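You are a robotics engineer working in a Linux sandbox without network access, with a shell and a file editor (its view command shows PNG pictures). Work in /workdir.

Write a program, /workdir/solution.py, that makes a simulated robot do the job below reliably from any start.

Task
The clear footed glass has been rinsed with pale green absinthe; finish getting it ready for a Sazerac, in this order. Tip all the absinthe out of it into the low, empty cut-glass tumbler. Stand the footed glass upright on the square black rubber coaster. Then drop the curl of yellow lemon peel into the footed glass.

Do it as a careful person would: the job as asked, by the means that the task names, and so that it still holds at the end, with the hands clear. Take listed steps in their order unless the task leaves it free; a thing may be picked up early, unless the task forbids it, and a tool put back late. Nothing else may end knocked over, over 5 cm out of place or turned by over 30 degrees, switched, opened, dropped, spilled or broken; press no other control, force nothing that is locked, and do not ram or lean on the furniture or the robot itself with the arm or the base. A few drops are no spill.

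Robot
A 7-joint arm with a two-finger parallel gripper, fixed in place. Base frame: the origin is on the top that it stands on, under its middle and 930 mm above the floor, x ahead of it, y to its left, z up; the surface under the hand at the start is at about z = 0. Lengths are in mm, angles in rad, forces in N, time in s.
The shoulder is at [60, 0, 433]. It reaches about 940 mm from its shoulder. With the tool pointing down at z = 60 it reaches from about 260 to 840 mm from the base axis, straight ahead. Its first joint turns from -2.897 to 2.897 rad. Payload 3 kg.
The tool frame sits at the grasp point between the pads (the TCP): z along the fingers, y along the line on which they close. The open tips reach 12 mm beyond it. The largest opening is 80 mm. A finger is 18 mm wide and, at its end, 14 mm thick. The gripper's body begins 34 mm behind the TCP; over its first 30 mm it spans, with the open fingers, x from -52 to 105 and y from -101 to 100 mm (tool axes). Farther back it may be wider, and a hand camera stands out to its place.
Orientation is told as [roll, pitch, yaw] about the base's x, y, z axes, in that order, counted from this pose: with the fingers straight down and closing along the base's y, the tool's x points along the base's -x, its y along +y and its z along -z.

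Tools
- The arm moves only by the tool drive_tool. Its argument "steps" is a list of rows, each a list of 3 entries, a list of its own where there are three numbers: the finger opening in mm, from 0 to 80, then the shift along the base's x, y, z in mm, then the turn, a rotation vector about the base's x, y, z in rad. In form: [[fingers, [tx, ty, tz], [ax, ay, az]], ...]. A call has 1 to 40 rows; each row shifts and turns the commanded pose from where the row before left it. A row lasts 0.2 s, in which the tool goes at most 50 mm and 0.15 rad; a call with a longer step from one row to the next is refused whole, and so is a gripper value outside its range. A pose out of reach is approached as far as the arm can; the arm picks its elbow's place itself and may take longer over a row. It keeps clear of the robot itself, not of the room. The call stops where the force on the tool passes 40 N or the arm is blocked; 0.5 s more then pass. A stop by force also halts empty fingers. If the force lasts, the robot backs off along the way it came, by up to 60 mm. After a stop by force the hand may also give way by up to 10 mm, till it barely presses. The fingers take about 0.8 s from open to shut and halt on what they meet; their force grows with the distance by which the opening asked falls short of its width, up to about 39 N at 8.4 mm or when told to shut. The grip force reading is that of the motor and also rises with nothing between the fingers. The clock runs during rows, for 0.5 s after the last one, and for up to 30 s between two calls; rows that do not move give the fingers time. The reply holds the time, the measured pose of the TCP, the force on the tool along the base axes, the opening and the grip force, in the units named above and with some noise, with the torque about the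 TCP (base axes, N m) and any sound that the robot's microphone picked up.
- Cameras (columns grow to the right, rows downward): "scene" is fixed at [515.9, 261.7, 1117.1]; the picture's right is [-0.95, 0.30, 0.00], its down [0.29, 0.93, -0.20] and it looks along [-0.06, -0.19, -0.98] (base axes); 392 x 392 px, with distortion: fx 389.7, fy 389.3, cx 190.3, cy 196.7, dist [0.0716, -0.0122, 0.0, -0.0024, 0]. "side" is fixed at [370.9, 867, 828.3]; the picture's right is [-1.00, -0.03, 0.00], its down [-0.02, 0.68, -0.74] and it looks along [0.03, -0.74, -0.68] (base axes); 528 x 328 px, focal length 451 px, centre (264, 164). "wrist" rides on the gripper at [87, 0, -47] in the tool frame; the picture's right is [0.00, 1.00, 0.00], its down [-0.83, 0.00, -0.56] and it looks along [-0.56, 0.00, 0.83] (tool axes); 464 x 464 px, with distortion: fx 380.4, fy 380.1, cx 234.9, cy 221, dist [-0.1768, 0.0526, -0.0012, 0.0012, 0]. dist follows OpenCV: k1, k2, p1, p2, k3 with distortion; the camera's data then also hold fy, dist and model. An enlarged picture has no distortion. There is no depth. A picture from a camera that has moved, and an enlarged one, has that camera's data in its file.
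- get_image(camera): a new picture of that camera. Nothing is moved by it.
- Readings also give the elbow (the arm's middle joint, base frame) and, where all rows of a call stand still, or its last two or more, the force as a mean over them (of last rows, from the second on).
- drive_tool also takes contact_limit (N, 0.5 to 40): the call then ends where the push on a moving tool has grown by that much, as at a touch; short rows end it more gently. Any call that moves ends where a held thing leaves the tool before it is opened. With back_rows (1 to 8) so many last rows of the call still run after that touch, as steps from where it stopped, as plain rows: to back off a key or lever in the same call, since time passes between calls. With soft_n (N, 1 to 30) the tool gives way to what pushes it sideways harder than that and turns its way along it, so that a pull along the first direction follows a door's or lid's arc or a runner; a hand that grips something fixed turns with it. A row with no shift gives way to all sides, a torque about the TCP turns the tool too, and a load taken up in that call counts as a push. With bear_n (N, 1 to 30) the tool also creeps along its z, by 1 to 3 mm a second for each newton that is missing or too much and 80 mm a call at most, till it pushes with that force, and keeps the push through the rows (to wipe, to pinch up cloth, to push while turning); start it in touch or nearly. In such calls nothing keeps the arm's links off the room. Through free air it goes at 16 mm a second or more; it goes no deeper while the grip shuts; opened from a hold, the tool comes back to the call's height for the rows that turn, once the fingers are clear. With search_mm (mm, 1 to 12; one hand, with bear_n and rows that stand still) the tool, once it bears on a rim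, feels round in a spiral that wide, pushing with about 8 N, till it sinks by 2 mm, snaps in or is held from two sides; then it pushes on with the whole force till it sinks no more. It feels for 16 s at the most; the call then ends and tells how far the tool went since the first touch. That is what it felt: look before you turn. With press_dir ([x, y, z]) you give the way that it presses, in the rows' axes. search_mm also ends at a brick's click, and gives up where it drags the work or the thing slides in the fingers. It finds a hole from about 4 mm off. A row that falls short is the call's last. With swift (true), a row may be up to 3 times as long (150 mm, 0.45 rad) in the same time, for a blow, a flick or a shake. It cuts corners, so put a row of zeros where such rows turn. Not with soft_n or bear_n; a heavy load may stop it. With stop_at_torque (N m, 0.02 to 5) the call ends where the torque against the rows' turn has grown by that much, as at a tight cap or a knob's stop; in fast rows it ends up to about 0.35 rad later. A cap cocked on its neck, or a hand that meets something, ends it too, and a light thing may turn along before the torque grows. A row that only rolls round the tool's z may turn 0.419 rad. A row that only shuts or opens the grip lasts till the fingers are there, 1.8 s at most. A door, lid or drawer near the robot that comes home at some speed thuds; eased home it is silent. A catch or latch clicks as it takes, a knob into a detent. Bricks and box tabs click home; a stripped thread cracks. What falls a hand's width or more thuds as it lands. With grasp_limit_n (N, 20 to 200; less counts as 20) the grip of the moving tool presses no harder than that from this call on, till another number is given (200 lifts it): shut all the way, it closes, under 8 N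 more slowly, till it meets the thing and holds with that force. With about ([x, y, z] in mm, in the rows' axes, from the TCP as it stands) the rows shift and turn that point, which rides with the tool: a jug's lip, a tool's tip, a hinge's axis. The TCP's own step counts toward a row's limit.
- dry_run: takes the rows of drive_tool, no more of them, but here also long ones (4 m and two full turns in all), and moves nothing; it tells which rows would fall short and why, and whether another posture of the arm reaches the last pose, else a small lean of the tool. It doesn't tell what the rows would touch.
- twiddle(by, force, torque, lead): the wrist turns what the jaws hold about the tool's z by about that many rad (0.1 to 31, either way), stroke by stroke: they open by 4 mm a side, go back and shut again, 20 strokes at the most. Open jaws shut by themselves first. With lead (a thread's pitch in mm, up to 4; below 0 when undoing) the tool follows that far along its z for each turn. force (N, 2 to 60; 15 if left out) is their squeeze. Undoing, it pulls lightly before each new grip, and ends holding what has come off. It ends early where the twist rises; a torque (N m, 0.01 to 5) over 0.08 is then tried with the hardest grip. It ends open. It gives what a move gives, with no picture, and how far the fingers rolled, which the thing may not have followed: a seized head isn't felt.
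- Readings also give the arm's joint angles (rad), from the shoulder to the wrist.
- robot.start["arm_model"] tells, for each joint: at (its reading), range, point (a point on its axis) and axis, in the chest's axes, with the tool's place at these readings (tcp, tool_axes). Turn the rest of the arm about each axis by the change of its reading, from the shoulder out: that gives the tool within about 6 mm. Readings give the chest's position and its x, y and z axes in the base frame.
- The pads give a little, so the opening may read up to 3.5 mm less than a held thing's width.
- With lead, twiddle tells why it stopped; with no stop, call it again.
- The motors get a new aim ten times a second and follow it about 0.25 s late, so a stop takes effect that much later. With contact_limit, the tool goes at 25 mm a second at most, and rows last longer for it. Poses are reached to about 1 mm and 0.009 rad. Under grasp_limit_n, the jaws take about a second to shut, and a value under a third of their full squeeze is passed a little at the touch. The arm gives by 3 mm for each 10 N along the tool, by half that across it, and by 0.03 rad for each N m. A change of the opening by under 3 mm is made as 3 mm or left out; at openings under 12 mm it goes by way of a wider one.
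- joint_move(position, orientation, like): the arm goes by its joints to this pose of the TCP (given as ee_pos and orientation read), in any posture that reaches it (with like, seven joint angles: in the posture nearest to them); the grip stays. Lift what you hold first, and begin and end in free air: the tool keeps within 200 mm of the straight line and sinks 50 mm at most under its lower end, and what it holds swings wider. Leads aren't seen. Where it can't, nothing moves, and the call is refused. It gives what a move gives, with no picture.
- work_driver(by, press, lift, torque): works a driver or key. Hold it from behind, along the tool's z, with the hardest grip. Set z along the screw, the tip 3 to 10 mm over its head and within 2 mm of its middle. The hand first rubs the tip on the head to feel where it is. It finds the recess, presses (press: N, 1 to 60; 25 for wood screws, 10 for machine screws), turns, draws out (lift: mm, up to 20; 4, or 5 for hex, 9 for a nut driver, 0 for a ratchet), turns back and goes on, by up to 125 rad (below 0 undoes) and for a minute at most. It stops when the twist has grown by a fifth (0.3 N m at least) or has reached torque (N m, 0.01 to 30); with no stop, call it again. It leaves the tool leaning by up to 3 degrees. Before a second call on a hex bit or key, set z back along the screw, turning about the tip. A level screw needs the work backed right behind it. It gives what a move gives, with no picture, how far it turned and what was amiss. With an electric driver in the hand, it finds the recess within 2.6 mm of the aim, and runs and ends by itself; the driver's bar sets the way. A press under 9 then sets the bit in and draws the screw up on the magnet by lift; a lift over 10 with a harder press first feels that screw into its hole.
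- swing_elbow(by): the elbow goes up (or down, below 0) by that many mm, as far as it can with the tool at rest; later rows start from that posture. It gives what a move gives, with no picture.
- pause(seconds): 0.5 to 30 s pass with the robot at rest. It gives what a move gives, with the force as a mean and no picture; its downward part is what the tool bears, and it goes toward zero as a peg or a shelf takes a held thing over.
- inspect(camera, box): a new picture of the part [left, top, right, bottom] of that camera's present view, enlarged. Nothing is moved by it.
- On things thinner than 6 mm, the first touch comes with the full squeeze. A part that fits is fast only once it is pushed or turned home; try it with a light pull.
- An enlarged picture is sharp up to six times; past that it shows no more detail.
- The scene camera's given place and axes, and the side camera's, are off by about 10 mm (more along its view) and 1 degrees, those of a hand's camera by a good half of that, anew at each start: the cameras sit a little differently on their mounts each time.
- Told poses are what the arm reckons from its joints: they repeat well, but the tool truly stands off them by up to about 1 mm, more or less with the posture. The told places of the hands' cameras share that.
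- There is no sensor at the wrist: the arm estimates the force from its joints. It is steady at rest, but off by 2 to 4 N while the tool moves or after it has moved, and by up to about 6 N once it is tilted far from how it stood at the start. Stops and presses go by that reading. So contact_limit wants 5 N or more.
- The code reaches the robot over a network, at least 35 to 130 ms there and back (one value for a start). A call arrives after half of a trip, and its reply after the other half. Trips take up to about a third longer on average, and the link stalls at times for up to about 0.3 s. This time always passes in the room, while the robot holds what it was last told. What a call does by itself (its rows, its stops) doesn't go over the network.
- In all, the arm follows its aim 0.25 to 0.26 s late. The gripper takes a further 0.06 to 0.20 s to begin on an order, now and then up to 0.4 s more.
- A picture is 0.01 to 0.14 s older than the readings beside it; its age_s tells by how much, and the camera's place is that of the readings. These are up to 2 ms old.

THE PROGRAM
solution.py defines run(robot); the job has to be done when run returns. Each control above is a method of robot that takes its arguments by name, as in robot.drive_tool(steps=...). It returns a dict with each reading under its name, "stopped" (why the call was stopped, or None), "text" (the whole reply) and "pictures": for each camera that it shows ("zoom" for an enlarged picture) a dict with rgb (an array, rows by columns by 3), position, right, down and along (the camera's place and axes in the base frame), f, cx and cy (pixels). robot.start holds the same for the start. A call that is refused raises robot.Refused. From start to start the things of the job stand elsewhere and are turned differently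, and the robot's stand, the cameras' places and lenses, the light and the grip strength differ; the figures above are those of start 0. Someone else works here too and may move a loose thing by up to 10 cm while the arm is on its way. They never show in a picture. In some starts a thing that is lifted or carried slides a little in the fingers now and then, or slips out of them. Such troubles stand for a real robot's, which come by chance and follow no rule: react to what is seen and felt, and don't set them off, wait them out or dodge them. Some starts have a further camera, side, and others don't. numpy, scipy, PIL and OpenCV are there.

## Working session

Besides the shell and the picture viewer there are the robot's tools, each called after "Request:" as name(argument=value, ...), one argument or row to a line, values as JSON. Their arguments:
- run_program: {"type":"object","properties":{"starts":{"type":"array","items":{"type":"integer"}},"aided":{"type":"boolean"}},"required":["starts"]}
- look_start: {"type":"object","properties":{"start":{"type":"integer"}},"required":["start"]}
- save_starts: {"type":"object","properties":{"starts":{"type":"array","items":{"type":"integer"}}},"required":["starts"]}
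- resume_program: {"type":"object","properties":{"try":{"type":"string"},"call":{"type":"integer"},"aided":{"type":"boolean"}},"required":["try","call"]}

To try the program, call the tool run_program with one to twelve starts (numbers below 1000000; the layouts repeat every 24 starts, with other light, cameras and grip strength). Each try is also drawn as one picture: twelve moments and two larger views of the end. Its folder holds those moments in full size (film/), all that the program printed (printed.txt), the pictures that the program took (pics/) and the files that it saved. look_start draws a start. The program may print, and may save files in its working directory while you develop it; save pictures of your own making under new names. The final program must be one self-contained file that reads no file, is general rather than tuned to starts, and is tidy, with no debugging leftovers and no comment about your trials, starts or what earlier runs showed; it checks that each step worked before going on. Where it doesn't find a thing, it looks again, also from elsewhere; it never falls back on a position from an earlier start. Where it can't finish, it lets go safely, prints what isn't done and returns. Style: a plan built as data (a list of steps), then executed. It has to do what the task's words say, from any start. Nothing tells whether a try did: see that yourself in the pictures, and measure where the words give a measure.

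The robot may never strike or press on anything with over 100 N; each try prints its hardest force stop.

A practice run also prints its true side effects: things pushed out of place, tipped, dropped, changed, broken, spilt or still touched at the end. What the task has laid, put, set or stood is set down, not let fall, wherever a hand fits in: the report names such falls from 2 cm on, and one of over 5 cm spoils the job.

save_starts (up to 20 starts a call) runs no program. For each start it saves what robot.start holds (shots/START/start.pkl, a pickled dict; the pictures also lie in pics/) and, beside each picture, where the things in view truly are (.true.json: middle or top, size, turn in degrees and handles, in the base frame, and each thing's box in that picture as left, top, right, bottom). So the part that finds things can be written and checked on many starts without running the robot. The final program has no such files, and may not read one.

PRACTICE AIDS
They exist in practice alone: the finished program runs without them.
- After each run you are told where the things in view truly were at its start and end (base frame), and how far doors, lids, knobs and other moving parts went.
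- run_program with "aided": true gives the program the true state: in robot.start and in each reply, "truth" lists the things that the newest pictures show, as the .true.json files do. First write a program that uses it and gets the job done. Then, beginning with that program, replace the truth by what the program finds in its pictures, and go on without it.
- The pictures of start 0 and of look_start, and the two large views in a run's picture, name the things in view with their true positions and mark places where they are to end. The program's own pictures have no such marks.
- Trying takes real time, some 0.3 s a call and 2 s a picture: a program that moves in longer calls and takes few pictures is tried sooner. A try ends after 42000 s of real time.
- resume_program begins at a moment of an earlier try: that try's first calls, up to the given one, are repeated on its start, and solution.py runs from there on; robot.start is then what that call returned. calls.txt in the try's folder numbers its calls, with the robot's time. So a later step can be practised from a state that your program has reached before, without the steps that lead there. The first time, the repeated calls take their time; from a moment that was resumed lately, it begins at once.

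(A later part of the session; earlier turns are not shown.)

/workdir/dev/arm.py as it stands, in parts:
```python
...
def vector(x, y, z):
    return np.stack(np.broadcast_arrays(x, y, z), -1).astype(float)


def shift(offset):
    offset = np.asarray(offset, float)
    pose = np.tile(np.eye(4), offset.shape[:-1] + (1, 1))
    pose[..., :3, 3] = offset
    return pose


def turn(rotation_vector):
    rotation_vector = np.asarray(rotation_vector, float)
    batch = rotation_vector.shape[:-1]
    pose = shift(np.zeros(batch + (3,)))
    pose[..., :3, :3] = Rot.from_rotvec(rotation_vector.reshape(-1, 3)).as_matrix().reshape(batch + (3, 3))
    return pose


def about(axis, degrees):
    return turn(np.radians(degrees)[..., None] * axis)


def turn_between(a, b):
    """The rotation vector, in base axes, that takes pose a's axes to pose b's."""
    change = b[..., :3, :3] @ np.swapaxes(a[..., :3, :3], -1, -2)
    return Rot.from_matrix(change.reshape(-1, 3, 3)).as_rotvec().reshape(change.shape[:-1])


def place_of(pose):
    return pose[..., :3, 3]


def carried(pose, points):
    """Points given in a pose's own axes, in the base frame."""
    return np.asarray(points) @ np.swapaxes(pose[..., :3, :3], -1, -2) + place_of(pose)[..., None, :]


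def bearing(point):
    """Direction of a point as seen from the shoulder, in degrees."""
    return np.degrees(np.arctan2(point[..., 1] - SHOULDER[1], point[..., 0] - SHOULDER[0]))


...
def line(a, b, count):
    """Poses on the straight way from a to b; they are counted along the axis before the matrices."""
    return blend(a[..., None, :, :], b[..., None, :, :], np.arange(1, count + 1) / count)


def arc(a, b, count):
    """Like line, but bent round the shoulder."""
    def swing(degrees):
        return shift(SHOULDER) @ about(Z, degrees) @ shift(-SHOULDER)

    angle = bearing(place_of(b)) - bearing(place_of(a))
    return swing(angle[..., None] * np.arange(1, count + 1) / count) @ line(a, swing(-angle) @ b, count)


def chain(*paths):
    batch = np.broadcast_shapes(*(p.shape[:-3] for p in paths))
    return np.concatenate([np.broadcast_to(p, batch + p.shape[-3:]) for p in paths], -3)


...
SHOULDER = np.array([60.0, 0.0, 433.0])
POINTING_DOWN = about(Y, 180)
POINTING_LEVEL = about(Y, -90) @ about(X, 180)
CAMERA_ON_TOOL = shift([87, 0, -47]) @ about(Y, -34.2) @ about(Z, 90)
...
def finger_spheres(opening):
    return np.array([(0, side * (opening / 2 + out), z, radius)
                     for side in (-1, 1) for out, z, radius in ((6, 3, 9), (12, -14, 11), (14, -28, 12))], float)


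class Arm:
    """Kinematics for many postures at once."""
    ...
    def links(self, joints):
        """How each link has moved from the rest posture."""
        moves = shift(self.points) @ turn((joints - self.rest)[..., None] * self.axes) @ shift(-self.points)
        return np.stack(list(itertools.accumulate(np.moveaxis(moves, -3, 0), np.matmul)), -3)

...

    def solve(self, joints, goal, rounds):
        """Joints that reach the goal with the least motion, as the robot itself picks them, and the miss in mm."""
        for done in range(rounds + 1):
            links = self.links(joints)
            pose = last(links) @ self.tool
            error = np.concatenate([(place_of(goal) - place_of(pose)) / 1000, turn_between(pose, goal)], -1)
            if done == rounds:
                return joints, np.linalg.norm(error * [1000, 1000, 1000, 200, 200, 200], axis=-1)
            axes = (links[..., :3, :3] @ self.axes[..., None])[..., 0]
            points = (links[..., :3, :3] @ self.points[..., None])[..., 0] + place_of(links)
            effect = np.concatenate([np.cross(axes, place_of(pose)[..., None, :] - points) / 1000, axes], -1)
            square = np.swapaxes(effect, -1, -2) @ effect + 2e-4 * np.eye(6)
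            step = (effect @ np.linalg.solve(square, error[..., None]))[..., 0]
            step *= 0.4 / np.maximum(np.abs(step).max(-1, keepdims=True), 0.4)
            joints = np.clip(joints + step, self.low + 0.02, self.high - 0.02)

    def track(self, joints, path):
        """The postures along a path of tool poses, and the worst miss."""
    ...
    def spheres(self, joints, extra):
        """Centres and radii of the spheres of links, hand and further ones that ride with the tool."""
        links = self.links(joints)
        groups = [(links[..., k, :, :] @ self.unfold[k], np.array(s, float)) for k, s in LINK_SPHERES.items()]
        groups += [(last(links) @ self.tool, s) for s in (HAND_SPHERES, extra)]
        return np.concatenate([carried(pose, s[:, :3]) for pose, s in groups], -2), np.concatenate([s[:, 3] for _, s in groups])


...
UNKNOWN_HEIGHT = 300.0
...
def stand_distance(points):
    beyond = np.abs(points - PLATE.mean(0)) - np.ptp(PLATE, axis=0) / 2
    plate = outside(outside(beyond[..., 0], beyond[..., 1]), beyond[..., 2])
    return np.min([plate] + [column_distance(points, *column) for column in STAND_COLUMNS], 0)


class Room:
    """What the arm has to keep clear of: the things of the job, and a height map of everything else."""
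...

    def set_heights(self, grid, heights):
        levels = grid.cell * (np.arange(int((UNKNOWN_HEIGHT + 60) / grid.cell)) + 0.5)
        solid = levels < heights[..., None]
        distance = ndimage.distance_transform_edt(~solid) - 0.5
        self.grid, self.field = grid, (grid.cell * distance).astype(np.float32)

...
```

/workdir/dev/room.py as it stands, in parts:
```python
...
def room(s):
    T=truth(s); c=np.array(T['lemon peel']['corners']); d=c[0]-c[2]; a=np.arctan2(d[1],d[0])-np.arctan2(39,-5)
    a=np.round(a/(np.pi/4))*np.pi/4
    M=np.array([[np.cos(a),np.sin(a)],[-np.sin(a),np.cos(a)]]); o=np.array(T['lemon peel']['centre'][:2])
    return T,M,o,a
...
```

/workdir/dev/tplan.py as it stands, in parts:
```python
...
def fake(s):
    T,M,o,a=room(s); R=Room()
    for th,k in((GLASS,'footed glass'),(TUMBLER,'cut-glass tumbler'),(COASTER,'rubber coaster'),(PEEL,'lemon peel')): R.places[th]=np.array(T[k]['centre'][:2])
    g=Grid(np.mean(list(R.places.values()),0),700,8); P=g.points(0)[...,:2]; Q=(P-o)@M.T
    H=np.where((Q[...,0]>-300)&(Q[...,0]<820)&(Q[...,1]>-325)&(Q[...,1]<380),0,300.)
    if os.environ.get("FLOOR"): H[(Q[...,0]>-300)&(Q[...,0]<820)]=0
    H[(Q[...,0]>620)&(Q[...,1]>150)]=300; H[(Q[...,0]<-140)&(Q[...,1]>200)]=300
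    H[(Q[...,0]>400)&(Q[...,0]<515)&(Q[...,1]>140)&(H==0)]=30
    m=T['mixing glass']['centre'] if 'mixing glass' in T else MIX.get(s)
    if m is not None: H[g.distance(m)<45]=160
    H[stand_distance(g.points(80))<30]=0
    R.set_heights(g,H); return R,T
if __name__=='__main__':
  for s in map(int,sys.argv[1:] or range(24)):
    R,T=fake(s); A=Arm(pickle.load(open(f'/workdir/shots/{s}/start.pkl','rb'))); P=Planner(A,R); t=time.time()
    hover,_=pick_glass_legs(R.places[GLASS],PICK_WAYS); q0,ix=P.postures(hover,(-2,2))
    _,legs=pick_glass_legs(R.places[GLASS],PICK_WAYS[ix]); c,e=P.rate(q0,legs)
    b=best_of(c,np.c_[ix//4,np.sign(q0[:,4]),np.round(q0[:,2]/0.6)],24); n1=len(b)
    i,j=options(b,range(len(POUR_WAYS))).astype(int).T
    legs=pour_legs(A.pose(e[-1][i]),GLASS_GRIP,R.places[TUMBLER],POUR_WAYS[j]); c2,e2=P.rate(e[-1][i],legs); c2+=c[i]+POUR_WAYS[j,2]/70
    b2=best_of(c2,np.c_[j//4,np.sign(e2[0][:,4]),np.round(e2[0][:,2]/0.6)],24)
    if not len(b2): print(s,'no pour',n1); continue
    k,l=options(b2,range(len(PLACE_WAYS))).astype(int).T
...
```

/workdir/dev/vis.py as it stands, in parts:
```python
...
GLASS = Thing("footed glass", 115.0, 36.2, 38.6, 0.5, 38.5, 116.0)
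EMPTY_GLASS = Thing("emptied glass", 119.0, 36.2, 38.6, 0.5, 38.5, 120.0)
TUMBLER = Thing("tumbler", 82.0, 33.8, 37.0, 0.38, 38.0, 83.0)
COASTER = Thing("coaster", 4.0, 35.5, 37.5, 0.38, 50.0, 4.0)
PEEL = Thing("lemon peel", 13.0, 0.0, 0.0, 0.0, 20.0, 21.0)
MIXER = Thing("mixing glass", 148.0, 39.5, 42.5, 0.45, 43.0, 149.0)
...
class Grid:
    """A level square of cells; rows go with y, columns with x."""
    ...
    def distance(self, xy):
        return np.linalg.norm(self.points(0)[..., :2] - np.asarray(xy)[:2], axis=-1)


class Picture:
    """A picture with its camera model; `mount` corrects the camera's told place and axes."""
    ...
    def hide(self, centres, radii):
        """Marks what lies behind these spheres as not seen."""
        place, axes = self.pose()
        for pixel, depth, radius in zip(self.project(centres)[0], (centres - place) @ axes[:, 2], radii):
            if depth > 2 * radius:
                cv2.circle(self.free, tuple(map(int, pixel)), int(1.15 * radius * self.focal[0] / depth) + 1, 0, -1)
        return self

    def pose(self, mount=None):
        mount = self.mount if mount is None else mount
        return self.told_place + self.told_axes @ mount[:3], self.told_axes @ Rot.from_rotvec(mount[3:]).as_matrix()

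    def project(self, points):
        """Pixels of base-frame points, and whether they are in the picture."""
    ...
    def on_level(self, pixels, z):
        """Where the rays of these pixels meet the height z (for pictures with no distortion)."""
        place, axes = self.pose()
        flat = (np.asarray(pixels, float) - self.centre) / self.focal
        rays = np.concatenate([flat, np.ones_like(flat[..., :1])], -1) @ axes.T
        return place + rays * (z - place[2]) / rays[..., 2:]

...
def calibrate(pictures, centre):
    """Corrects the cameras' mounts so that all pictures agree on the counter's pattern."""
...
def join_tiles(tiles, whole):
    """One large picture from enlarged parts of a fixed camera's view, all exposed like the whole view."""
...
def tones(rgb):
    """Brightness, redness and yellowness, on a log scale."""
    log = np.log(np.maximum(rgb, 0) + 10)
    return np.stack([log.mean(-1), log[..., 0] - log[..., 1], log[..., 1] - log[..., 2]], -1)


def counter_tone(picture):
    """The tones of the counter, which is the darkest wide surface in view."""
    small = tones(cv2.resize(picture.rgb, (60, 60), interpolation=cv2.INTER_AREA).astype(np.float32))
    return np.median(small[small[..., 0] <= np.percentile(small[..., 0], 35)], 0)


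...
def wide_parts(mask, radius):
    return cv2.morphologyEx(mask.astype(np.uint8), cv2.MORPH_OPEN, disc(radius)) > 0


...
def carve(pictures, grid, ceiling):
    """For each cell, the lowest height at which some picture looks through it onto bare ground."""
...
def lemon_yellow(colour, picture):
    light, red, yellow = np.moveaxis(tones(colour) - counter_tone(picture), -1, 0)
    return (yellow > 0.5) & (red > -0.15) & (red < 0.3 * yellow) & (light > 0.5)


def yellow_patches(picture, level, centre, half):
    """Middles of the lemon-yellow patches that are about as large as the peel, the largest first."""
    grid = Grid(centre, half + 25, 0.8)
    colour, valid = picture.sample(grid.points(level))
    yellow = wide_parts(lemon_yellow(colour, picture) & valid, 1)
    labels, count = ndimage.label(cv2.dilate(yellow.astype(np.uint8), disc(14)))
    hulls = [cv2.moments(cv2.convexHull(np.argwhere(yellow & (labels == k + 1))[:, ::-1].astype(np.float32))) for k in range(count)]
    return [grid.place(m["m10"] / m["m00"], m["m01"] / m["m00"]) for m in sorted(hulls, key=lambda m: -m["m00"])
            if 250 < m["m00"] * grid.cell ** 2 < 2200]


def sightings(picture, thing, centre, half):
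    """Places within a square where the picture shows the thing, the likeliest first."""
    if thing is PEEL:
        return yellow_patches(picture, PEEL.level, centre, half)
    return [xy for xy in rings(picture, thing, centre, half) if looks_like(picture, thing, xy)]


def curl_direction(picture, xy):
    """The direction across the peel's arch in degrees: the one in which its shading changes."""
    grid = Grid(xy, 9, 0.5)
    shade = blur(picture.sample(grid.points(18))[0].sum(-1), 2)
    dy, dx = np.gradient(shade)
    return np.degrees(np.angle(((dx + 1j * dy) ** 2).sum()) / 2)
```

```bash
cd /workdir; python3 - <<'E'
s=open('/workdir/dev/vis.py').read()
s=s.replace('''    light, red, yellow = np.moveaxis(tones(colour) - counter_tone(picture), -1, 0)
    return (yellow > 0.5) & (red > -0.15) & (red < 0.3 * yellow) & (light > 0.5)
''','''    """Yellow spots, with the glaring ones next to them."""
    light, red, yellow = np.moveaxis(tones(colour) - counter_tone(picture), -1, 0)
    sure = (yellow > 0.5) & (red > -0.15) & (red < 0.3 * yellow) & (light > 0.5)
    return ndimage.binary_dilation(wide_parts(sure, 1), iterations=20, mask=sure | (colour[..., :2].min(-1) > 235))
''').replace("yellow = wide_parts(lemon_yellow(colour, picture) & valid, 1)","yellow = lemon_yellow(colour, picture) & valid")
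open('/workdir/dev/vis.py','w').write(s)

s=open('/workdir/dev/arm.py').read()
i=s.index('def arc('); j=s.index('def chain(')
s=s[:i]+s[j:]
s=s.replace('''    def set_heights(self, grid, heights):
        levels''','''    def map_clutter(self, pictures):
        places = np.array(list(self.places.values()))
        grid = Grid((places.min(0) + places.max(0)) / 2, 750, 6)
        heights = carve(pictures, grid, UNKNOWN_HEIGHT)
        explained = stand_distance(grid.points(80)) < 25
        for thing, xy in self.places.items():
            explained |= grid.distance(xy) < thing.radius + 15
        blobs, count = ndimage.label((heights > 0) & ~explained)
        for blob in (blobs == k for k in np.unique(blobs[ndimage.binary_dilation(explained)]) if k):
            explained |= blob & (blob.sum() * grid.cell ** 2 < 3000)
        heights[explained] = 0
        self.set_heights(grid, heights)

    def set_heights(self, grid, heights):
        self.heights = heights
        levels''')
open('/workdir/dev/arm.py','w').write(s)
E
cat > dev/plan.py <<'E'
from arm import *

# ---------------------------------------------------------------- paths

GLASS_GRIP = shift([-5, 0, 76]) @ POINTING_LEVEL  # the tool as seen from the middle of the glass's foot
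GLASS_PROFILE = [(0, 34), (52, 31), (85, 35), (116, 38.5)]  # height, radius
STAND_OFF = 55.0
HOVER_HEIGHT = 110.0
CARRY_HEIGHT = 175.0
POUR_SKEW = 25.0
# Tilt of the glass, how far its lip is short of the tumbler's middle, and the lip's height.
POUR_PROFILE = np.array([(0, 60, GLASS.top + CARRY_HEIGHT), (5, 56, 235), (12, 50, 195), (24, 38, 168), (36, 27, 145), (46, 20, 131),
                         (55, 15, 122), (63, 12, 117), (70, 11, 113), (78, 9, 109), (86, 7, 106), (95, 5, 104), (105, 2, 104),
                         (115, 0, 106)], float)
PEEL_OPENING, PEEL_GRIP = 52.0, 12.0
DROP_HEIGHT = EMPTY_GLASS.top + 19
LOOK_HEIGHT = 440.0
NO_WAY = 1000.0

# A leg is a path of tool poses, the spheres that ride with the tool on it, and the things that these may touch.
Leg = namedtuple("Leg", "path load touching")
# A stage offers ways, one in each row, with a handicap each; `legs` makes the legs for start poses and ways.
Stage = namedtuple("Stage", "ways handicap legs")


def options(*ranges):
    """All combinations of the ranges' values, one in each row."""
    return np.array(list(itertools.product(*ranges)), float)


def glass_spheres(grip):
    """The fingers and points on the glass that they hold, in the tool frame."""
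    angle = np.radians(np.arange(0, 360, 40))
    points = np.concatenate([vector(r * np.cos(angle), r * np.sin(angle), z) for z, r in GLASS_PROFILE])
    return np.r_[finger_spheres(70), np.c_[carried(np.linalg.inv(grip), points), np.zeros(len(points))]]


def raised(pose, by):
    return shift(vector(0, 0, by)) @ pose


def backed(pose, by):
    return pose @ shift(vector(0, 0, -np.asarray(by)))


def facing(pose):
    """The direction in which a pose's x axis points, in degrees."""
    return np.degrees(np.arctan2(pose[..., 1, 0], pose[..., 0, 0]))


def upright(xy, z, direction):
    return shift(vector(xy[..., 0], xy[..., 1], z)) @ about(Z, direction)


def carry_path(glass, goal, swing):
    """The upright glass's way round the shoulder to a goal, on which it turns by about `swing` more than its bearing."""
    ends = [place_of(glass)[..., None, :], place_of(goal)[..., None, :]]
    share = np.linspace(0, 1, 13)
    angle = (1 - share) * bearing(ends[0]) + share * bearing(ends[1])
    radius = sum(w * np.linalg.norm((end - SHOULDER)[..., :2], axis=-1) for w, end in zip((1 - share, share), ends))
    xy = SHOULDER[:2] + radius[..., None] * np.stack([np.cos(np.radians(angle)), np.sin(np.radians(angle))], -1)
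    total = swing + angle[..., -1] - angle[..., 0]
    total = total + (facing(goal) - facing(glass) - total + 180) % 360 - 180
    across = upright(xy, CARRY_HEIGHT, facing(glass)[..., None] + share * total[..., None])
    return chain(line(glass, across[..., 0, :, :], 2), across[..., 1:, :, :])


def swung(glass, xy, swing):
    """The direction that the glass faces at xy after a carry with this swing."""
    return facing(glass) + bearing(xy) - bearing(place_of(glass)) + swing


def pick_legs(grasp):
    """To the hover before the glass, down, in, and up with the glass."""
    ready, fingers = backed(grasp, STAND_OFF), finger_spheres(80)
    hover = raised(backed(ready, 25), HOVER_HEIGHT)
    return [Leg(hover[..., None, :, :], fingers, ()), Leg(line(hover, ready, 4), fingers, ()),
            Leg(line(ready, grasp, 2), fingers, (GLASS,)), Leg(line(grasp, raised(grasp, CARRY_HEIGHT), 4), fingers, (GLASS,))]


def pick_stage(xy):
    ways = options(np.arange(-180, 180, 10))
    return Stage(ways, np.zeros(len(ways)), lambda _, way: pick_legs(upright(xy, 0, bearing(xy) + way[..., 0]) @ GLASS_GRIP))


def tipping(xy, direction, side):
    """Poses of the glass as it tips to one side and a little forward, with its lip over the mouth of the tumbler at xy."""
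    tilt, short, lip = POUR_PROFILE.T
    direction, side = np.asarray(direction)[..., None], np.asarray(side)[..., None]
    return (upright(xy, lip, direction - side * POUR_SKEW) @ shift(vector(0, -side * short, 0)) @ about(X, -side * tilt)
            @ shift(vector(0, -side * GLASS.radius, -GLASS.top)) @ about(Z, side * POUR_SKEW))


def pour_stage(grip, xy):
    def legs(pose, way):
        glass, load = pose @ np.linalg.inv(grip), glass_spheres(grip)
        tipped = tipping(xy, swung(glass, xy, way[..., 0]), way[..., 1])
        return [Leg(carry_path(glass, tipped[..., 0, :, :], way[..., 0]) @ grip, load, (GLASS,)),
                Leg(tipped[..., 1:, :, :] @ grip, load, (GLASS,)), Leg(tipped[..., -2::-2, :, :] @ grip, load, (GLASS,))]

    ways = options(np.arange(-200, 201, 20), (-1, 1))
    return Stage(ways, np.abs(ways[:, 0]) / 500, legs)


def set_down_legs(glass, grip):
    """Down till the glass stands in this pose, away from it with open fingers, and up."""
    away = glass @ shift([-STAND_OFF, 0, 0]) @ grip
    return [Leg(line(raised(glass, CARRY_HEIGHT - COASTER.top), glass, 4) @ grip, finger_spheres(70), (GLASS,)),
            Leg(line(glass @ grip, away, 2), finger_spheres(80), (GLASS,)),
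            Leg(line(away, raised(away, HOVER_HEIGHT), 3), finger_spheres(80), (GLASS,))]


def place_stage(grip, xy):
    def legs(pose, way):
        glass = pose @ np.linalg.inv(grip)
        standing = upright(xy, COASTER.top, swung(glass, xy, way[..., 0]))
        return [Leg(carry_path(glass, standing, way[..., 0]) @ grip, glass_spheres(grip), (GLASS,))] + set_down_legs(standing, grip)

    ways = options(np.arange(-200, 201, 8))
    return Stage(ways, np.abs(ways[:, 0]) / 500, legs)


def leaning(xy, z, direction, tilt):
    """The tool pointing down at a point, or leaning with its camera on top."""
    return upright(xy, z, direction) @ POINTING_DOWN @ about(Y, tilt)


def pinch_pose(xy, way):
    """The tool at the peel, its fingertips just clear of the counter."""
    direction, tilt = way[..., 0], way[..., 1]
    return leaning(xy, 2.5 + 12 * np.cos(np.radians(tilt)) + 8.5 * np.sin(np.radians(tilt)), direction, tilt)


def pinch_legs(pinch):
    """To the hover over the peel, near to it, onto it, and back."""
    hover, near, fingers = backed(pinch, 150), backed(pinch, 50), finger_spheres(PEEL_OPENING)
    return [Leg(hover[..., None, :, :], fingers, ()), Leg(line(hover, near, 3), fingers, ()),
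            Leg(line(near, pinch, 2), fingers, (PEEL, COASTER)), Leg(line(pinch, hover, 3), fingers, (PEEL, COASTER))]


def pinch_stage(xy, across):
    ways = options(across + np.arange(0, 360, 10), (0, 15, 30, 42, 52))
    handicap = ways[:, 1] / 40 + 1.5 * np.cos(np.radians(ways[:, 0] - across)) ** 2
    return Stage(ways, handicap, lambda _, way: pinch_legs(pinch_pose(xy, way)))


def drop_legs(drop):
    """To the hover over the glass, down to its rim, and back."""
    hover = raised(drop, 100)
    return [Leg(hover[..., None, :, :], finger_spheres(40), (PEEL,)), Leg(line(hover, drop, 3), finger_spheres(40), (PEEL,)),
            Leg(line(drop, hover, 2), finger_spheres(40), (PEEL,))]


def drop_stage(xy):
    ways = options(np.arange(0, 360, 15), (0, 15, 30))
    return Stage(ways, ways[:, 1] / 30, lambda _, way: drop_legs(leaning(xy, DROP_HEIGHT, way[..., 0], way[..., 1])))


def look_pose(xy, aside, spin):
    """The tool, high over everything, with its camera looking at xy from one side."""
    frame = upright(SHOULDER, LOOK_HEIGHT, bearing(xy))
    eye = carried(frame, [[np.clip(np.linalg.norm(xy - SHOULDER[:2]) - 90, 300, 500), aside, 0]])[0]
    along = np.r_[xy, 40] - eye
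    along -= frame[:3, 0] * min(along @ frame[:3, 0] + 40, 0)
    camera = Rot.align_vectors([along / np.linalg.norm(along), (frame @ about(Z, spin))[:3, 0]], [Z, Y], [np.inf, 1])[0]
    return shift(eye) @ turn(camera.as_rotvec()) @ np.linalg.inv(CAMERA_ON_TOOL)


def best_of(cost, groups, count):
    """The cheapest drivable entries, the best one of each group only."""
    order = np.argsort(cost)
    order = order[cost[order] < NO_WAY]
    _, firsts = np.unique(groups[order], axis=0, return_index=True)
    return order[np.sort(firsts)][:count]


class Planner:
    """Rates and picks ways for the arm: lower is better, and NO_WAY or more can't be driven."""

    def __init__(self, arm, room):
        self.arm, self.room = arm, room

    def gap(self, joints, load, touching=()):
        centres, radii = self.arm.spheres(joints, load)
        gaps = self.room.gaps(centres, radii, touching)
        body = len(radii) - len(load)
        above = 2 * (centres[..., :body, 2] - radii[:body])
        return np.minimum(gaps.min(-1), above.min(-1))

    def strain(self, joints, load, touching=()):
        """The cost of postures: nearness to things and to joint limits, and an elbow that is low or far back."""
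        gap = self.gap(joints, load, touching)
        spare = np.minimum(joints - self.arm.low, self.arm.high - joints).min(-1)
        elbow = self.arm.elbow(joints)
        cost = 10 * np.exp(-np.maximum(gap, -20) / 14) + 5 * np.exp(-spare / 0.12)
        cost += (np.maximum(600 - elbow[..., 2], 0) / 200) ** 2 + (np.maximum(-0.3 - joints[..., 1], 0) / 0.3) ** 2
        return cost + NO_WAY * ((gap < 0) | (spare < 0.04))

    def rate(self, joints, legs):
        """The cost of driving the legs from these postures, and the postures at the end."""
        cost, joints = np.zeros(len(joints)), joints.copy()
        for leg in legs:
            live = cost < NO_WAY
            if live.any():
                postures, miss = self.arm.track(joints[live], np.broadcast_to(leg.path, live.shape + leg.path.shape[-3:])[live])
                travel = np.abs(np.diff(postures, axis=1, prepend=joints[live, None])).max(-1)
                part = 0.15 * travel.sum(1) + NO_WAY * ((miss > 1.5) | (travel.max(1) > 0.7))
                part[part < NO_WAY] += self.strain(postures[part < NO_WAY], leg.load, leg.touching).max(1, initial=0)
                cost[live] += part
                joints[live] = postures[:, -1]
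        return cost, joints

    def postures(self, poses):
        """Postures that reach the poses, with the elbow and wrist in several places, and which pose each reaches."""
        seeds = options(range(len(poses)), (-0.9, -0.45, 0, 0.45, 0.9), (-2, 0, 2))
        index, swivel, wrist = seeds[:, 0].astype(int), seeds[:, 1], seeds[:, 2]
        goal = poses[index]
        joints = np.tile([0, 0.5, 0, 2.2, 0, 1.3, 0], (len(seeds), 1))
        joints[:, 0], joints[:, 2], joints[:, 4] = np.radians(bearing(place_of(backed(goal, 200)))) + swivel, -swivel, wrist
        seeded = self.arm.pose(joints)
        joints[:, 6] = (np.sum(seeded[:, :3, 2] * turn_between(seeded, goal), -1) + 3.9) % (2 * np.pi) - 3.9
        joints, miss = self.arm.solve(np.clip(joints, self.arm.low, self.arm.high), goal, 25)
        keep = best_of(miss + NO_WAY * (miss > 0.5), np.c_[index, np.round(joints / 0.4)], len(joints))
        return joints[keep], index[keep]

    def routes(self, stages, joints=None):
        """Start postures and ways for the first stage from which all stages can be driven, the best first.

        With no joints given, the arm may start in any posture at the first stage's first pose."""
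        first = stages[0]
        if joints is None:
            starts, ways = self.postures(first.legs(None, first.ways)[0].path[:, 0])
        else:
            starts, ways = np.tile(joints, (len(first.ways), 1)), np.arange(len(first.ways))
        cost, ends = self.rate(starts, first.legs(self.arm.pose(starts), first.ways[ways]))
        cost, origin = cost + first.handicap[ways], np.arange(len(starts))
        for stage in stages[1:]:
            kept = best_of(cost, np.round(ends[:, [0, 2, 4, 6]] / 0.45), 24)
            if not len(kept):
                return []
            before, way = options(kept, range(len(stage.ways))).astype(int).T
            more, ends = self.rate(ends[before], stage.legs(self.arm.pose(ends[before]), stage.ways[way]))
            cost, origin = cost[before] + more + stage.handicap[way], origin[before]
        return [(starts[k], first.ways[ways[k]], c) for k, c in zip(origin[best_of(cost, origin, 6)], cost[best_of(cost, origin, 6)])]

    def transits(self, start, goal, load, touching):
        """Joint paths between two postures, straight or by way of two others, the best first."""
        noise = np.random.default_rng(0).normal(0, 1, (240, 2, 7)) * np.linspace(0, 0.5, 240)[:, None, None]
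        noise[..., 1] -= np.abs(noise[..., 0])
        vias = np.clip(start + np.array([[0.25], [0.75]]) * (goal - start) + noise, self.arm.low + 0.1, self.arm.high - 0.1)
        corners = np.concatenate([np.tile(start, (240, 1, 1)), vias, np.tile(goal, (240, 1, 1))], 1)
        steps = np.diff(corners, axis=1)
        fine = (corners[:, :3, None] + steps[:, :, None] * np.linspace(0.1, 1, 10)[:, None]).reshape(240, -1, 7)
        strain = self.strain(fine, load, touching) + 3 * np.exp(-self.gap(fine, load, touching) / 60)
        cost = 0.5 * strain.max(1) + strain.mean(1) + 0.3 * np.linalg.norm(steps, axis=-1).sum(1)
        return [corners[k] for k in np.argsort(cost)[:5] if strain[k].max() < NO_WAY]
E
python3 - <<'E'
s=open('/workdir/dev/arm.py').read()
s=s.replace('''    def solve(self''','''    def elbow(self, joints):
        return carried(self.links(joints)[..., 2, :, :], self.points[3:4])[..., 0, :]

    def solve(self''')
open('/workdir/dev/arm.py','w').write(s)
s=open('/workdir/dev/tplan.py').read()
i=s.index("if __name__")
s=s[:i].replace("    if m is not None: H[g.distance(m)<45]=160","    if m is not None: R.places[MIXER]=np.array(m[:2],float)").replace('if os.environ.get("FLOOR"): ','').replace("(Q[...,0]>400)&(Q[...,0]<515)&(Q[...,1]>140)","(Q[...,0]>400)&(Q[...,0]<515)&(Q[...,1]>190)")+'''if __name__=='__main__':
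  for s in map(int,sys.argv[1:] or range(24)):
    R,T=fake(s); A=Arm(pickle.load(open(f'/workdir/shots/{s}/start.pkl','rb'))); P=Planner(A,R); t=time.time(); pl=R.places
    r=P.routes([pick_stage(pl[GLASS]),pour_stage(GLASS_GRIP,pl[TUMBLER]),place_stage(GLASS_GRIP,pl[COASTER])]); t1=time.time()-t
    tr=P.transits(A.rest,r[0][0],finger_spheres(80),()) if r else []; t2=time.time()-t
    del pl[GLASS]; pl[EMPTY_GLASS]=pl[COASTER]
    c=np.array(T['lemon peel']['corners']); a=(c[1]-c[2]+c[0]-c[3])[:2]; a=np.degrees(np.arctan2(a[1],a[0]))
    p=P.routes([pinch_stage(pl[PEEL],a)]); d=P.routes([drop_stage(pl[EMPTY_GLASS])])
    print(s,*[(len(x),x[0][1].round().tolist(),round(float(x[0][2]),1)) if x else None for x in (r,p,d)],len(tr),p[0][0] if p else '',round(t1,1),round(t2-t1,1),round(time.time()-t-t2,1),flush=True)
'''
open('/workdir/dev/tplan.py','w').write(s)
E
cd dev; export OMP_NUM_THREADS=1; (python3 tplan.py `seq 0 11` > /tmp/a.txt &  python3 tplan.py `seq 12 23` > /tmp/b.txt; wait); cat /tmp/a.txt /tmp/b.txt
```

```text
0 (6, [110.0], 6.3) (6, [402.0, 42.0], 4.0) (6, [150.0, 0.0], 4.0) 5 [ 1.66  0.57 -0.68  2.4   0.52  1.13 -0.24] 1.4 0.5 0.7
1 (6, [70.0], 6.0) (6, [89.0, 0.0], 0.2) (6, [120.0, 0.0], 3.9) 5 [ 1.26  0.5  -0.45  2.23  0.45  0.49 -1.1 ] 2.5 0.5 1.2
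2 (6, [40.0], 20.9) (6, [132.0, 0.0], 2.0) (6, [225.0, 15.0], 4.6) 5 [ 1.31  0.96  0.1   1.29 -0.11  0.9  -0.87] 1.6 0.6 0.9
3 (6, [-70.0], 7.5) (6, [89.0, 0.0], 0.4) (6, [60.0, 0.0], 3.8) 5 [ 0.73  0.66  0.04  1.86 -0.04  0.63 -0.75] 2.0 0.5 1.0
4 (6, [30.0], 7.1) (6, [132.0, 0.0], 1.9) (6, [60.0, 0.0], 3.8) 5 [ 1.37  0.95  0.01  1.3  -0.01  0.89 -0.92] 1.6 0.4 0.8
5 (6, [-40.0], 6.6) (6, [-2.0, 0.0], 1.5) (6, [30.0, 0.0], 3.8) 5 [-1.14  0.91  0.02  1.39 -0.02  0.85 -1.08] 2.4 0.6 1.0
6 (6, [110.0], 7.4) (6, [368.0, 30.0], 2.3) (6, [90.0, 0.0], 3.8) 5 [-1.21  0.58  1.13  2.68 -0.74  0.95  0.54] 1.7 0.4 0.6
7 (6, [80.0], 5.7) (6, [392.0, 42.0], 3.9) (6, [135.0, 0.0], 4.0) 5 [ 1.9   0.78 -0.97  2.39  0.82  1.31 -0.39] 1.4 0.4 0.7
8 (6, [-40.0], 7.2) (6, [88.0, 0.0], 1.0) (6, [0.0, 30.0], 9.1) 5 [ 0.55  0.83  0.01  1.53 -0.01  0.78 -0.97] 1.8 0.5 0.8
9 (6, [60.0], 5.8) (6, [-1.0, 15.0], 1.1) (6, [45.0, 0.0], 3.8) 5 [ 1.43  0.54 -1.15  2.61  0.86  0.78 -0.48] 1.7 0.4 1.3
10 (6, [80.0], 5.7) (6, [328.0, 42.0], 7.7) (6, [315.0, 30.0], 4.8) 5 [ 0.92  0.59 -0.99  2.71  0.84  1.11 -0.4 ] 2.1 0.4 0.6
11 (6, [70.0], 6.1) (6, [328.0, 42.0], 7.9) (6, [330.0, 30.0], 5.1) 5 [ 0.92  0.59 -0.99  2.71  0.84  1.11 -0.39] 1.0 0.5 0.6
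12 (6, [70.0], 6.1) (6, [412.0, 42.0], 4.4) (6, [90.0, 0.0], 4.3) 5 [ 1.72  0.57 -0.66  2.39  0.45  1.12 -0.27] 0.9 0.5 0.8
13 (6, [70.0], 9.2) (6, [89.0, 0.0], 0.4) (6, [60.0, 30.0], 5.3) 5 [ 0.73  0.66  0.04  1.86 -0.05  0.63 -0.75] 1.8 0.5 1.0
14 (6, [90.0], 5.9) (6, [392.0, 42.0], 3.9) (6, [105.0, 0.0], 3.8) 5 [ 1.9   0.78 -0.97  2.39  0.82  1.31 -0.39] 1.8 0.5 0.8
15 (6, [100.0], 6.0) (6, [349.0, 42.0], 3.4) (6, [0.0, 15.0], 4.6) 5 [ 1.04  0.74 -1.    2.55  0.74  1.18 -0.53] 1.8 0.4 0.7
16 (6, [100.0], 6.1) (6, [278.0, 42.0], 7.1) (6, [15.0, 30.0], 4.9) 5 [ 0.46  0.48 -0.94  2.78  1.12  1.1  -0.16] 1.8 0.5 0.6
17 (6, [-80.0], 5.9) (6, [328.0, 42.0], 7.7) (6, [345.0, 15.0], 4.4) 5 [ 0.92  0.59 -0.99  2.71  0.84  1.11 -0.39] 1.5 0.4 0.6
18 (6, [-60.0], 6.6) (6, [422.0, 30.0], 2.2) (6, [150.0, 0.0], 4.2) 5 [-0.25  0.68  1.09  2.51 -0.8   1.08  0.48] 1.8 0.4 0.8
19 (6, [-90.0], 6.7) (6, [352.0, 42.0], 7.6) (6, [60.0, 15.0], 4.4) 5 [ 1.59  0.62 -0.95  2.59  1.03  1.23 -0.19] 2.1 0.5 0.8
20 (6, [90.0], 6.5) (6, [369.0, 42.0], 3.2) (6, [75.0, 0.0], 3.8) 5 [-0.96  0.77  1.01  2.53 -0.69  1.15  0.62] 2.4 0.5 0.8
21 (6, [-90.0], 6.0) (6, [392.0, 42.0], 3.9) (6, [0.0, 0.0], 3.8) 5 [ 1.9   0.78 -0.97  2.39  0.82  1.31 -0.38] 1.2 0.5 0.8
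22 (6, [90.0], 5.9) (6, [422.0, 30.0], 2.3) (6, [15.0, 30.0], 5.6) 5 [-0.25  0.68  1.09  2.51 -0.8   1.08  0.48] 1.5 0.4 0.6
23 (6, [-40.0], 7.1) (6, [89.0, 0.0], 0.4) (6, [150.0, 0.0], 3.8) 5 [ 0.76  0.65  0.01  1.86 -0.01  0.63 -0.77] 1.8 0.4 0.9
```

```bash
cd /workdir; cat > dev/body.py <<'E'
from plan import *

# ---------------------------------------------------------------- moving and looking


class Setback(Exception):
    """Something went otherwise than planned."""


class Hand:
    """Drives the tool and remembers the way back to free air."""

    def __init__(self, robot, planner):
        self.robot, self.planner, self.reading = robot, planner, robot.start
        self.opening, self.trail = 80.0, []

    @property
    def pose(self):
        axes = Rot.from_euler("xyz", self.reading["orientation"]).as_rotvec()
        return shift(self.reading["ee_pos"]) @ turn(axes) @ POINTING_DOWN

    @property
    def joints(self):
        return np.array(self.reading["joint angles"])

    def grip(self, opening):
        self.opening = opening
        self.reading = self.robot.drive_tool(steps=[[opening, [0, 0, 0], [0, 0, 0]]], grasp_limit_n=30)

    def wait(self, seconds):
        self.reading = self.robot.pause(seconds=seconds)

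    def run(self, path, speed, turn_rate, **limits):
        """Follows a path of poses; returns why the tool was stopped, or None."""
        fine = [self.pose]
        for goal in path:
            seconds = max(np.linalg.norm(place_of(goal - fine[-1])) / speed, np.linalg.norm(turn_between(fine[-1], goal)) / turn_rate)
            fine.extend(line(fine[-1], goal, int(np.ceil(seconds / 0.2))) if seconds > 1e-3 else [])
        for first in range(1, len(fine), 40):
            poses = np.array([self.pose] + fine[first:first + 40])
            rows = zip(np.diff(place_of(poses), axis=0), turn_between(poses[:-1], poses[1:]))
            self.reading = self.robot.drive_tool(steps=[[self.opening, a.tolist(), b.tolist()] for a, b in rows], **limits)
            misses = np.linalg.norm(place_of(poses - self.pose), axis=1) + 100 * np.linalg.norm(turn_between(poses, self.pose), axis=1)
            stopped = self.reading["stopped"] or ("it fell short" if misses[-1] > 8 else None)
            self.trail.extend(poses[:np.argmin(misses) if stopped else -1])
            if stopped:
                return stopped
        return None

    def move(self, path, speed=110, turn_rate=0.5, **limits):
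        stopped = self.run(path, speed, turn_rate, **limits)
        if stopped:
            raise Setback(f"the hand was stopped ({stopped})")

    def feel(self, path):
        """Moves slowly, and stops at a touch."""
        self.move(path, 25, contact_limit=10)

    def retrace(self):
        path, self.trail = self.trail[::-1], []
        self.move(path[2::3] + path[-1:], 70)
        self.trail = []

    def travel(self, goal, touching=()):
        """Goes through free air to another posture, in short hops that keep to a clear path."""
        for _ in range(3):
            for corners in self.planner.transits(self.joints, goal, finger_spheres(self.reading["grip_width"]), touching)[:1]:
                try:
                    for a, b in zip(corners, corners[1:]):
                        for joints in np.linspace(a, b, int(np.abs(b - a).max() / 0.8) + 2)[1:]:
                            self.hop(joints)
                    return
                except self.robot.Refused as refusal:
                    print("REFUSED", refusal)
        raise Setback("there is no clear way for the arm")

    def hop(self, joints):
        pose = self.planner.arm.pose(joints)
        orientation = Rot.from_matrix((pose @ POINTING_DOWN)[:3, :3]).as_euler("xyz")
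        self.reading = self.robot.joint_move(position=place_of(pose).tolist(), orientation=orientation.tolist(), like=joints.tolist())
        if self.reading["stopped"]:
            raise Setback(f"the arm was stopped ({self.reading['stopped']})")


class Eyes:
    """Takes pictures in which the robot's own body is marked as hiding the view."""

    def __init__(self, robot, hand):
        self.robot, self.hand = robot, hand
        self.mounts = {"scene": np.zeros(6), "wrist": np.zeros(6)}
        self.first_pose = hand.pose

    def masked(self, picture):
        arm, joints = self.hand.planner.arm, self.hand.joints
        centres, radii = arm.spheres(joints, finger_spheres(self.hand.reading["grip_width"]))
        upper_arm = np.linspace(SHOULDER, arm.elbow(joints), 5)
        return picture.hide(np.r_[centres, upper_arm], np.r_[radii, [75] * 5])

    def model(self, camera):
        """The camera as it stands now, with no new picture."""
        picture = Picture(self.robot.start["pictures"][camera], self.mounts[camera])
        if camera == "wrist":
            change = self.hand.pose @ np.linalg.inv(self.first_pose)
            picture.told_place, picture.told_axes = carried(change, [picture.told_place])[0], change[:3, :3] @ picture.told_axes
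        return picture

    def whole(self, camera):
        return self.masked(Picture(self.robot.get_image(camera=camera)["pictures"][camera], self.mounts[camera]))

    def part(self, camera, box):
        return self.robot.inspect(camera=camera, box=[float(edge) for edge in box])["pictures"]["zoom"]

    def zoom(self, camera, point, half):
        """An enlarged picture of what lies within `half` mm of a point."""
        model = self.model(camera)
        size = np.array(model.rgb.shape[1::-1])
        reach = size / size.min() * min(half * model.focal[0] / np.linalg.norm(point - model.told_place), size.min() / 2)
        middle = np.clip(model.project(point)[0], reach, size - reach)
        return self.masked(Picture(self.part(camera, np.r_[middle - reach, middle + reach]), self.mounts[camera]))

    def mosaic(self, camera, count):
        """The camera's whole view, enlarged piece by piece."""
        whole = self.whole(camera)
        size = np.tile(whole.rgb.shape[1::-1], 2)
        boxes = [np.clip(np.r_[cell, cell + 1] * size / count + [-3, -3, 3, 3], 0, size) for cell in options(range(count), range(count))]
        return self.masked(join_tiles([self.part(camera, box) for box in boxes], whole))
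E
cat > dev/job.py <<'E'
from body import *

# ---------------------------------------------------------------- the job

JOB_THINGS = (GLASS, TUMBLER, COASTER, PEEL)
TRIES = 5


class Job:
    def __init__(self, robot):
        self.room = Room()
        self.places = self.room.places
        self.planner = Planner(Arm(robot.start), self.room)
        self.hand = Hand(robot, self.planner)
        self.eyes = Eyes(robot, self.hand)
        self.views, self.lost = [], set()
        self.grip = None  # the tool as seen from the glass, while the glass is held
        self.emptied = False
        self.across = 0.0

    # -------- finding things

    def spot(self, picture, thing, centre, half):
        """The places near a centre where the picture shows the thing and where it can stand."""
        others = [xy for other, xy in self.places.items() if min(other.top, thing.top) > 50 and other is not thing]
        return [xy for xy in sightings(picture, thing, centre, half)
                if stand_distance(np.r_[xy, 80]) > -10 and np.linalg.norm(xy - SHOULDER[:2]) < 950
                and all(np.linalg.norm(xy - other) > 60 for other in others)]

    def look_at(self, xy):
        """Brings the hand's camera over a place, from another side than the last time."""
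        side = (-1) ** len(self.views)
        joints = np.array([np.radians(bearing(xy)), -0.2, 0, 2.2, 0, 1.4, 0])
        self.hand.travel(self.planner.arm.solve(joints, look_pose(xy, -70 * side, 45 * side), 30)[0])
        self.views.append(self.eyes.whole("wrist"))

    def survey(self):
        close_ups = {}
        for _ in range(2):
            if not all(thing in self.places for thing in JOB_THINGS):
                overview = self.eyes.mosaic("scene", 4)
                middle = overview.on_level(overview.centre, 0)[:2]
                for thing in (GLASS, MIXER, TUMBLER, COASTER, PEEL):
                    if thing not in self.places:
                        self.places.update({thing: xy for xy in self.spot(overview, thing, middle, 620)[:1]})
                self.views.append(overview)
                for thing in sorted(self.places.keys() - close_ups.keys(), key=lambda t: bearing(self.places[t])):
                    self.look_at(self.places[thing])
                    close_ups[thing] = self.eyes.zoom("wrist", np.r_[self.places[thing], thing.level], 130)
        while len(self.views) < 6:
            self.look_at(middle)
        calibrate(self.views, middle)
        for thing in (MIXER,) + JOB_THINGS:
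            if not (thing in close_ups and self.measure(close_ups[thing], thing, self.places[thing], 60)) and thing is not MIXER:
                self.search(thing)
        self.room.map_clutter(self.views + [self.eyes.whole("scene")])

    def measure(self, picture, thing, centre, half):
        found = self.spot(picture, thing, centre, half)
        if found:
            self.places[thing] = found[0]
            self.lost.discard(thing)
            if thing is PEEL:
                self.across = curl_direction(picture, found[0])
        return bool(found)

    def guesses(self, thing):
        """Where to look for a thing: where it was, where the scene camera shows its like, then all over the counter."""
        if thing in self.places:
            yield self.places[thing]
        for _ in range(2):
            overview = self.eyes.mosaic("scene", 4)
            middle = overview.on_level(overview.centre, 0)[:2]
            yield from self.spot(overview, thing, middle, 620)[:3]
            yield middle
        for swing, radius in options((0, 30, -30, 60, -60), (330, 620)):
            yield carried(upright(SHOULDER, 0, bearing(middle) + swing), [radius * X])[0, :2]

    def search(self, thing):
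        for xy in self.guesses(thing):
            self.look_at(xy)
            if self.measure(self.eyes.zoom("wrist", np.r_[xy, thing.level], 170), thing, xy, 170):
                return
        raise Setback(f"the {thing.name} can't be found")

    def expect(self, thing, camera, slack):
        """Looks at a thing once more and refines its place; it's a setback if it has gone elsewhere."""
        before = self.places[thing]
        if not self.measure(self.eyes.zoom(camera, np.r_[before, thing.level], 150), thing, before, 110):
            self.lost.add(thing)
            raise Setback(f"the {thing.name} isn't where it was")
        if np.linalg.norm(self.places[thing] - before) > slack:
            raise Setback(f"the {thing.name} has been moved")

    def find_lost(self):
        for thing in list(self.lost):
            self.search(thing)

    def route(self, stages, joints=None):
        routes = self.planner.routes(stages, joints)
        if not routes:
            raise Setback("the arm has no room for it")
        print("ROUTE", routes[0])
        return routes[0][:2]

    def stages_in_hand(self, grip):
        return [pour_stage(grip, self.places[TUMBLER])] * (not self.emptied) + [place_stage(grip, self.places[COASTER])]

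    # -------- the glass

    def take_glass(self):
        if self.grip is not None:
            return
        posture, way = self.route([pick_stage(self.places[GLASS])] + self.stages_in_hand(GLASS_GRIP))
        self.hand.grip(80)
        self.hand.travel(posture)
        direction = bearing(self.places[GLASS]) + way[0]
        for leg in (1, 2):
            self.expect(GLASS, "wrist", 10)
            legs = pick_legs(upright(self.places[GLASS], 0, direction) @ GLASS_GRIP)
            self.hand.feel(chain(legs[leg - 1].path[-1:], legs[leg].path))
        self.hand.grip(0)
        self.eyes.whole("wrist")
        self.grip = GLASS_GRIP
        self.hand.move(legs[3].path, 60)
        self.hand.trail = []
        self.eyes.whole("wrist")

    def carry_to_tumbler(self):
        stages = self.stages_in_hand(self.grip)
        _, way = self.route(stages, self.hand.joints)
        self.legs = stages[0].legs(self.hand.pose, way)
        self.hand.move(self.legs[0].path)
        self.hand.trail = []

    def tip_glass(self):
        for a, b in ((0, 2), (2, 5), (5, 14)):
            self.eyes.whole("wrist"), self.eyes.zoom("scene", np.r_[self.places[TUMBLER], 80], 130)
            self.hand.move(self.legs[1].path[a:b], 50, 0.25)
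        self.hand.wait(3)
        self.eyes.whole("wrist"), self.eyes.zoom("scene", np.r_[self.places[TUMBLER], 80], 130)
        self.hand.retrace()
        self.eyes.whole("wrist")
        self.emptied = True

    def carry_to_coaster(self):
        stages = self.stages_in_hand(self.grip)
        _, way = self.route(stages, self.hand.joints)
        self.legs = stages[0].legs(self.hand.pose, way)
        self.hand.move(self.legs[0].path)
        self.hand.trail = []

    def set_glass_down(self):
        self.eyes.whole("wrist"), self.eyes.zoom("scene", np.r_[self.places[COASTER], 0], 130)
        down = self.legs[1].path[-1]
        self.hand.feel([raised(down, 25)])
        self.eyes.whole("wrist"), self.eyes.zoom("scene", np.r_[self.places[COASTER], 0], 130)
        self.hand.run([raised(down, -8)], 10, 0.5, contact_limit=6)
        self.hand.grip(80)
        self.grip = None
        del self.places[GLASS]
        self.places[EMPTY_GLASS] = self.places[COASTER]
        self.hand.feel(self.legs[2].path)
        self.eyes.whole("wrist")
        self.hand.move(self.legs[3].path)
        self.hand.trail = []
        self.eyes.whole("wrist"), self.eyes.zoom("scene", np.r_[self.places[COASTER], 0], 130)
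        self.look_at(self.places[COASTER])
        self.expect(EMPTY_GLASS, "wrist", 10)

    # -------- the peel

    def take_peel(self):
        posture, way = self.route([pinch_stage(self.places[PEEL], self.across)])
        self.hand.grip(PEEL_OPENING)
        self.hand.travel(posture)
        for leg in (1, 2):
            self.expect(PEEL, "wrist", 8)
            legs = pinch_legs(pinch_pose(self.places[PEEL], way))
            self.hand.feel(legs[leg].path)
        self.hand.grip(PEEL_GRIP)
        self.hand.retrace()
        self.eyes.whole("wrist")

    def drop_peel(self):
        posture, way = self.route([drop_stage(self.places[EMPTY_GLASS])])
        self.hand.travel(posture, (PEEL,))
        self.expect(EMPTY_GLASS, "wrist", 10)
        self.hand.feel(drop_legs(leaning(self.places[EMPTY_GLASS], DROP_HEIGHT, *way))[1].path)
        self.eyes.whole("wrist")
        self.hand.grip(40)
        self.hand.retrace()
        self.eyes.whole("wrist")
        self.look_at(self.places[EMPTY_GLASS])
        self.eyes.zoom("wrist", np.r_[self.places[EMPTY_GLASS], 60], 100)


PLAN = [
    ("find the things", [Job.survey]),
    ("tip the absinthe into the tumbler", [Job.take_glass, Job.carry_to_tumbler, Job.tip_glass]),
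    ("stand the glass on the coaster", [Job.take_glass, Job.carry_to_coaster, Job.set_glass_down]),
    ("drop the peel into the glass", [Job.take_peel, Job.drop_peel]),
]


def run(robot):
    job = Job(robot)
    for what, actions in PLAN:
        for _ in range(TRIES):
            try:
                job.find_lost()
                for action in actions:
                    action(job)
                break
            except Setback as setback:
                print(f"{what}: {setback}")
                job.hand.retrace()
        else:
            print("Not done:", what)
            return
E
cat > dev/logged.py <<'E'
"""Development wrapper: runs job.run and logs every call, with the truth where the run is aided."""
import sys, pickle, time, traceback, re, os
import numpy as np
NAMES={'footed glass':'G','cut-glass tumbler':'T','rubber coaster':'C','lemon peel':'P','mixing glass':'M'}
class Spy:
    def __init__(s,robot): s.r=robot; s.start=robot.start; s.Refused=robot.Refused; s.calls=[]; s.known={}; s.job=None; s.note(robot.start,'start',{})
    def __getattr__(s,name):
        def call(**k):
            r=getattr(s.r,name)(**k); s.note(r,name,k); return r
        return call
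    def note(s,r,name,k):
        who=[f.name for f in traceback.extract_stack() if f.filename.endswith(('job.py','solution.py')) and f.name not in('run','<lambda>')]
        pics={c:p for c,p in r.get('pictures',{}).items()}
        s.calls.append(dict(name=name,args=k,who=who,**{**r,'pictures':pics}))
        tr=''
        for t in r.get('truth',[]):
            n=NAMES.get(t['name'])
            if n:
                v=np.r_[t['centre'],t.get('tilt',0)]
                if n not in s.known or np.abs(v-s.known[n]).max()>1.5: tr+=f" {n}={v.round().astype(int).tolist()}"; s.known[n]=v
        if 'ee_pos' in r and name not in('get_image','inspect') or tr:
            print(len(s.calls)-1,name,'/'.join(who[-2:]),r.get('time'),np.round(r.get('ee_pos',[])).tolist(),r.get('grip_width'),r.get('finger_force'),r.get('contact_force'),r.get('stopped') or '',tr,flush=True)
def logged(module,robot):
    np.set_printoptions(precision=2,suppress=True,linewidth=170)
    out=sys.stdout; sys.stdout=open('log.txt','w'); spy=Spy(robot); t=time.process_time(); jobs=[]
    init=module.Job.__init__
    def keep(self,r): init(self,r); jobs.append(self)
    module.Job.__init__=keep
    try: module.run(spy)
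    except Exception: traceback.print_exc(file=sys.stdout); print(traceback.format_exc()[-400:],file=out)
    finally:
        j=jobs[0]; print('cpu',time.process_time()-t,{k.name:v for k,v in j.places.items()}); sys.stdout.flush()
        pickle.dump(dict(calls=spy.calls,mounts=j.eyes.mounts,heights=getattr(j.room,'heights',None),grid=j.room.grid and (j.room.grid.corner,j.room.grid.cell)),open('d.pkl','wb'))
        sys.stdout=out
        for l in open('log.txt'):
            if re.match(r'[a-zN]',l) and not l.startswith('cpu'): print(l.strip()[:150])
E
cat > dev/dev_solution.py <<'E'
import sys; sys.path.insert(0,'/workdir/dev')
import job, logged
def run(robot): logged.logged(job,robot)
E
cp dev/dev_solution.py solution.py
```

```text
(no output)
```

Request:
run_program(
  starts=[14],
  aided=true,
)

```text
start 14: the program ran to its end; ended at 131 s after 96 calls; force stops 0; side effects: none; picture: runs/010_start14/film.png
truly, at the start (base frame, mm): footed glass middle [419.0, 10.0, 58.0], turned -66.0 degrees; cut-glass tumbler middle [603.0, 30.0, 42.0], turned -138.0 degrees; rubber coaster middle [383.0, 384.0, 2.0], turned -99.0 degrees; lemon peel middle [169.0, 200.0, 13.0]
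truly, at the end (base frame, mm): footed glass middle [384.0, 381.0, 62.0], turned 146.0 degrees; cut-glass tumbler middle [603.0, 30.0, 42.0], turned -138.0 degrees; rubber coaster middle [383.0, 384.0, 2.0], turned -99.0 degrees; lemon peel middle [169.0, 200.0, 13.0]; ice cube middle [388.0, 488.0, 105.0], turned 38.0 degrees; ice cube middle [396.0, 469.0, 91.0], turned -65.0 degrees; ice cube middle [406.0, 498.0, 90.0], turned 27.0 degrees; mixing glass middle [387.0, 489.0, 75.0], turned 0.0 degrees
truly, parts that move: atomiser button slides from 0 (shut) to 4 (open) mm: -0 at the start, -0 to -0 on the way, -0 at the end
/workdir/dev/job.py:116: UserWarning: Gimbal lock detected. Setting third angle to zero since it is not possible to uniquely determine all angles.
  self.hand.travel(posture)
 File "/workdir/dev/job.py", line 213, in run
    action(job)
    ~~~~~~^^^^^
  File "/workdir/dev/job.py", line 114, in take_glass
    posture, way = self.route([pick_stage(self.places[GLASS])] + self.stages_in_hand(GLASS_GRIP))
                                          ~~~~~~~~~~~^^^^^^^
KeyError: Thing(name='footed glass', level=115.0, inner=36.2, outer=38.6, votes=0.5, radius=38.5, top=116.0)

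stand the glass on the coaster: the emptied glass isn't where it was
```

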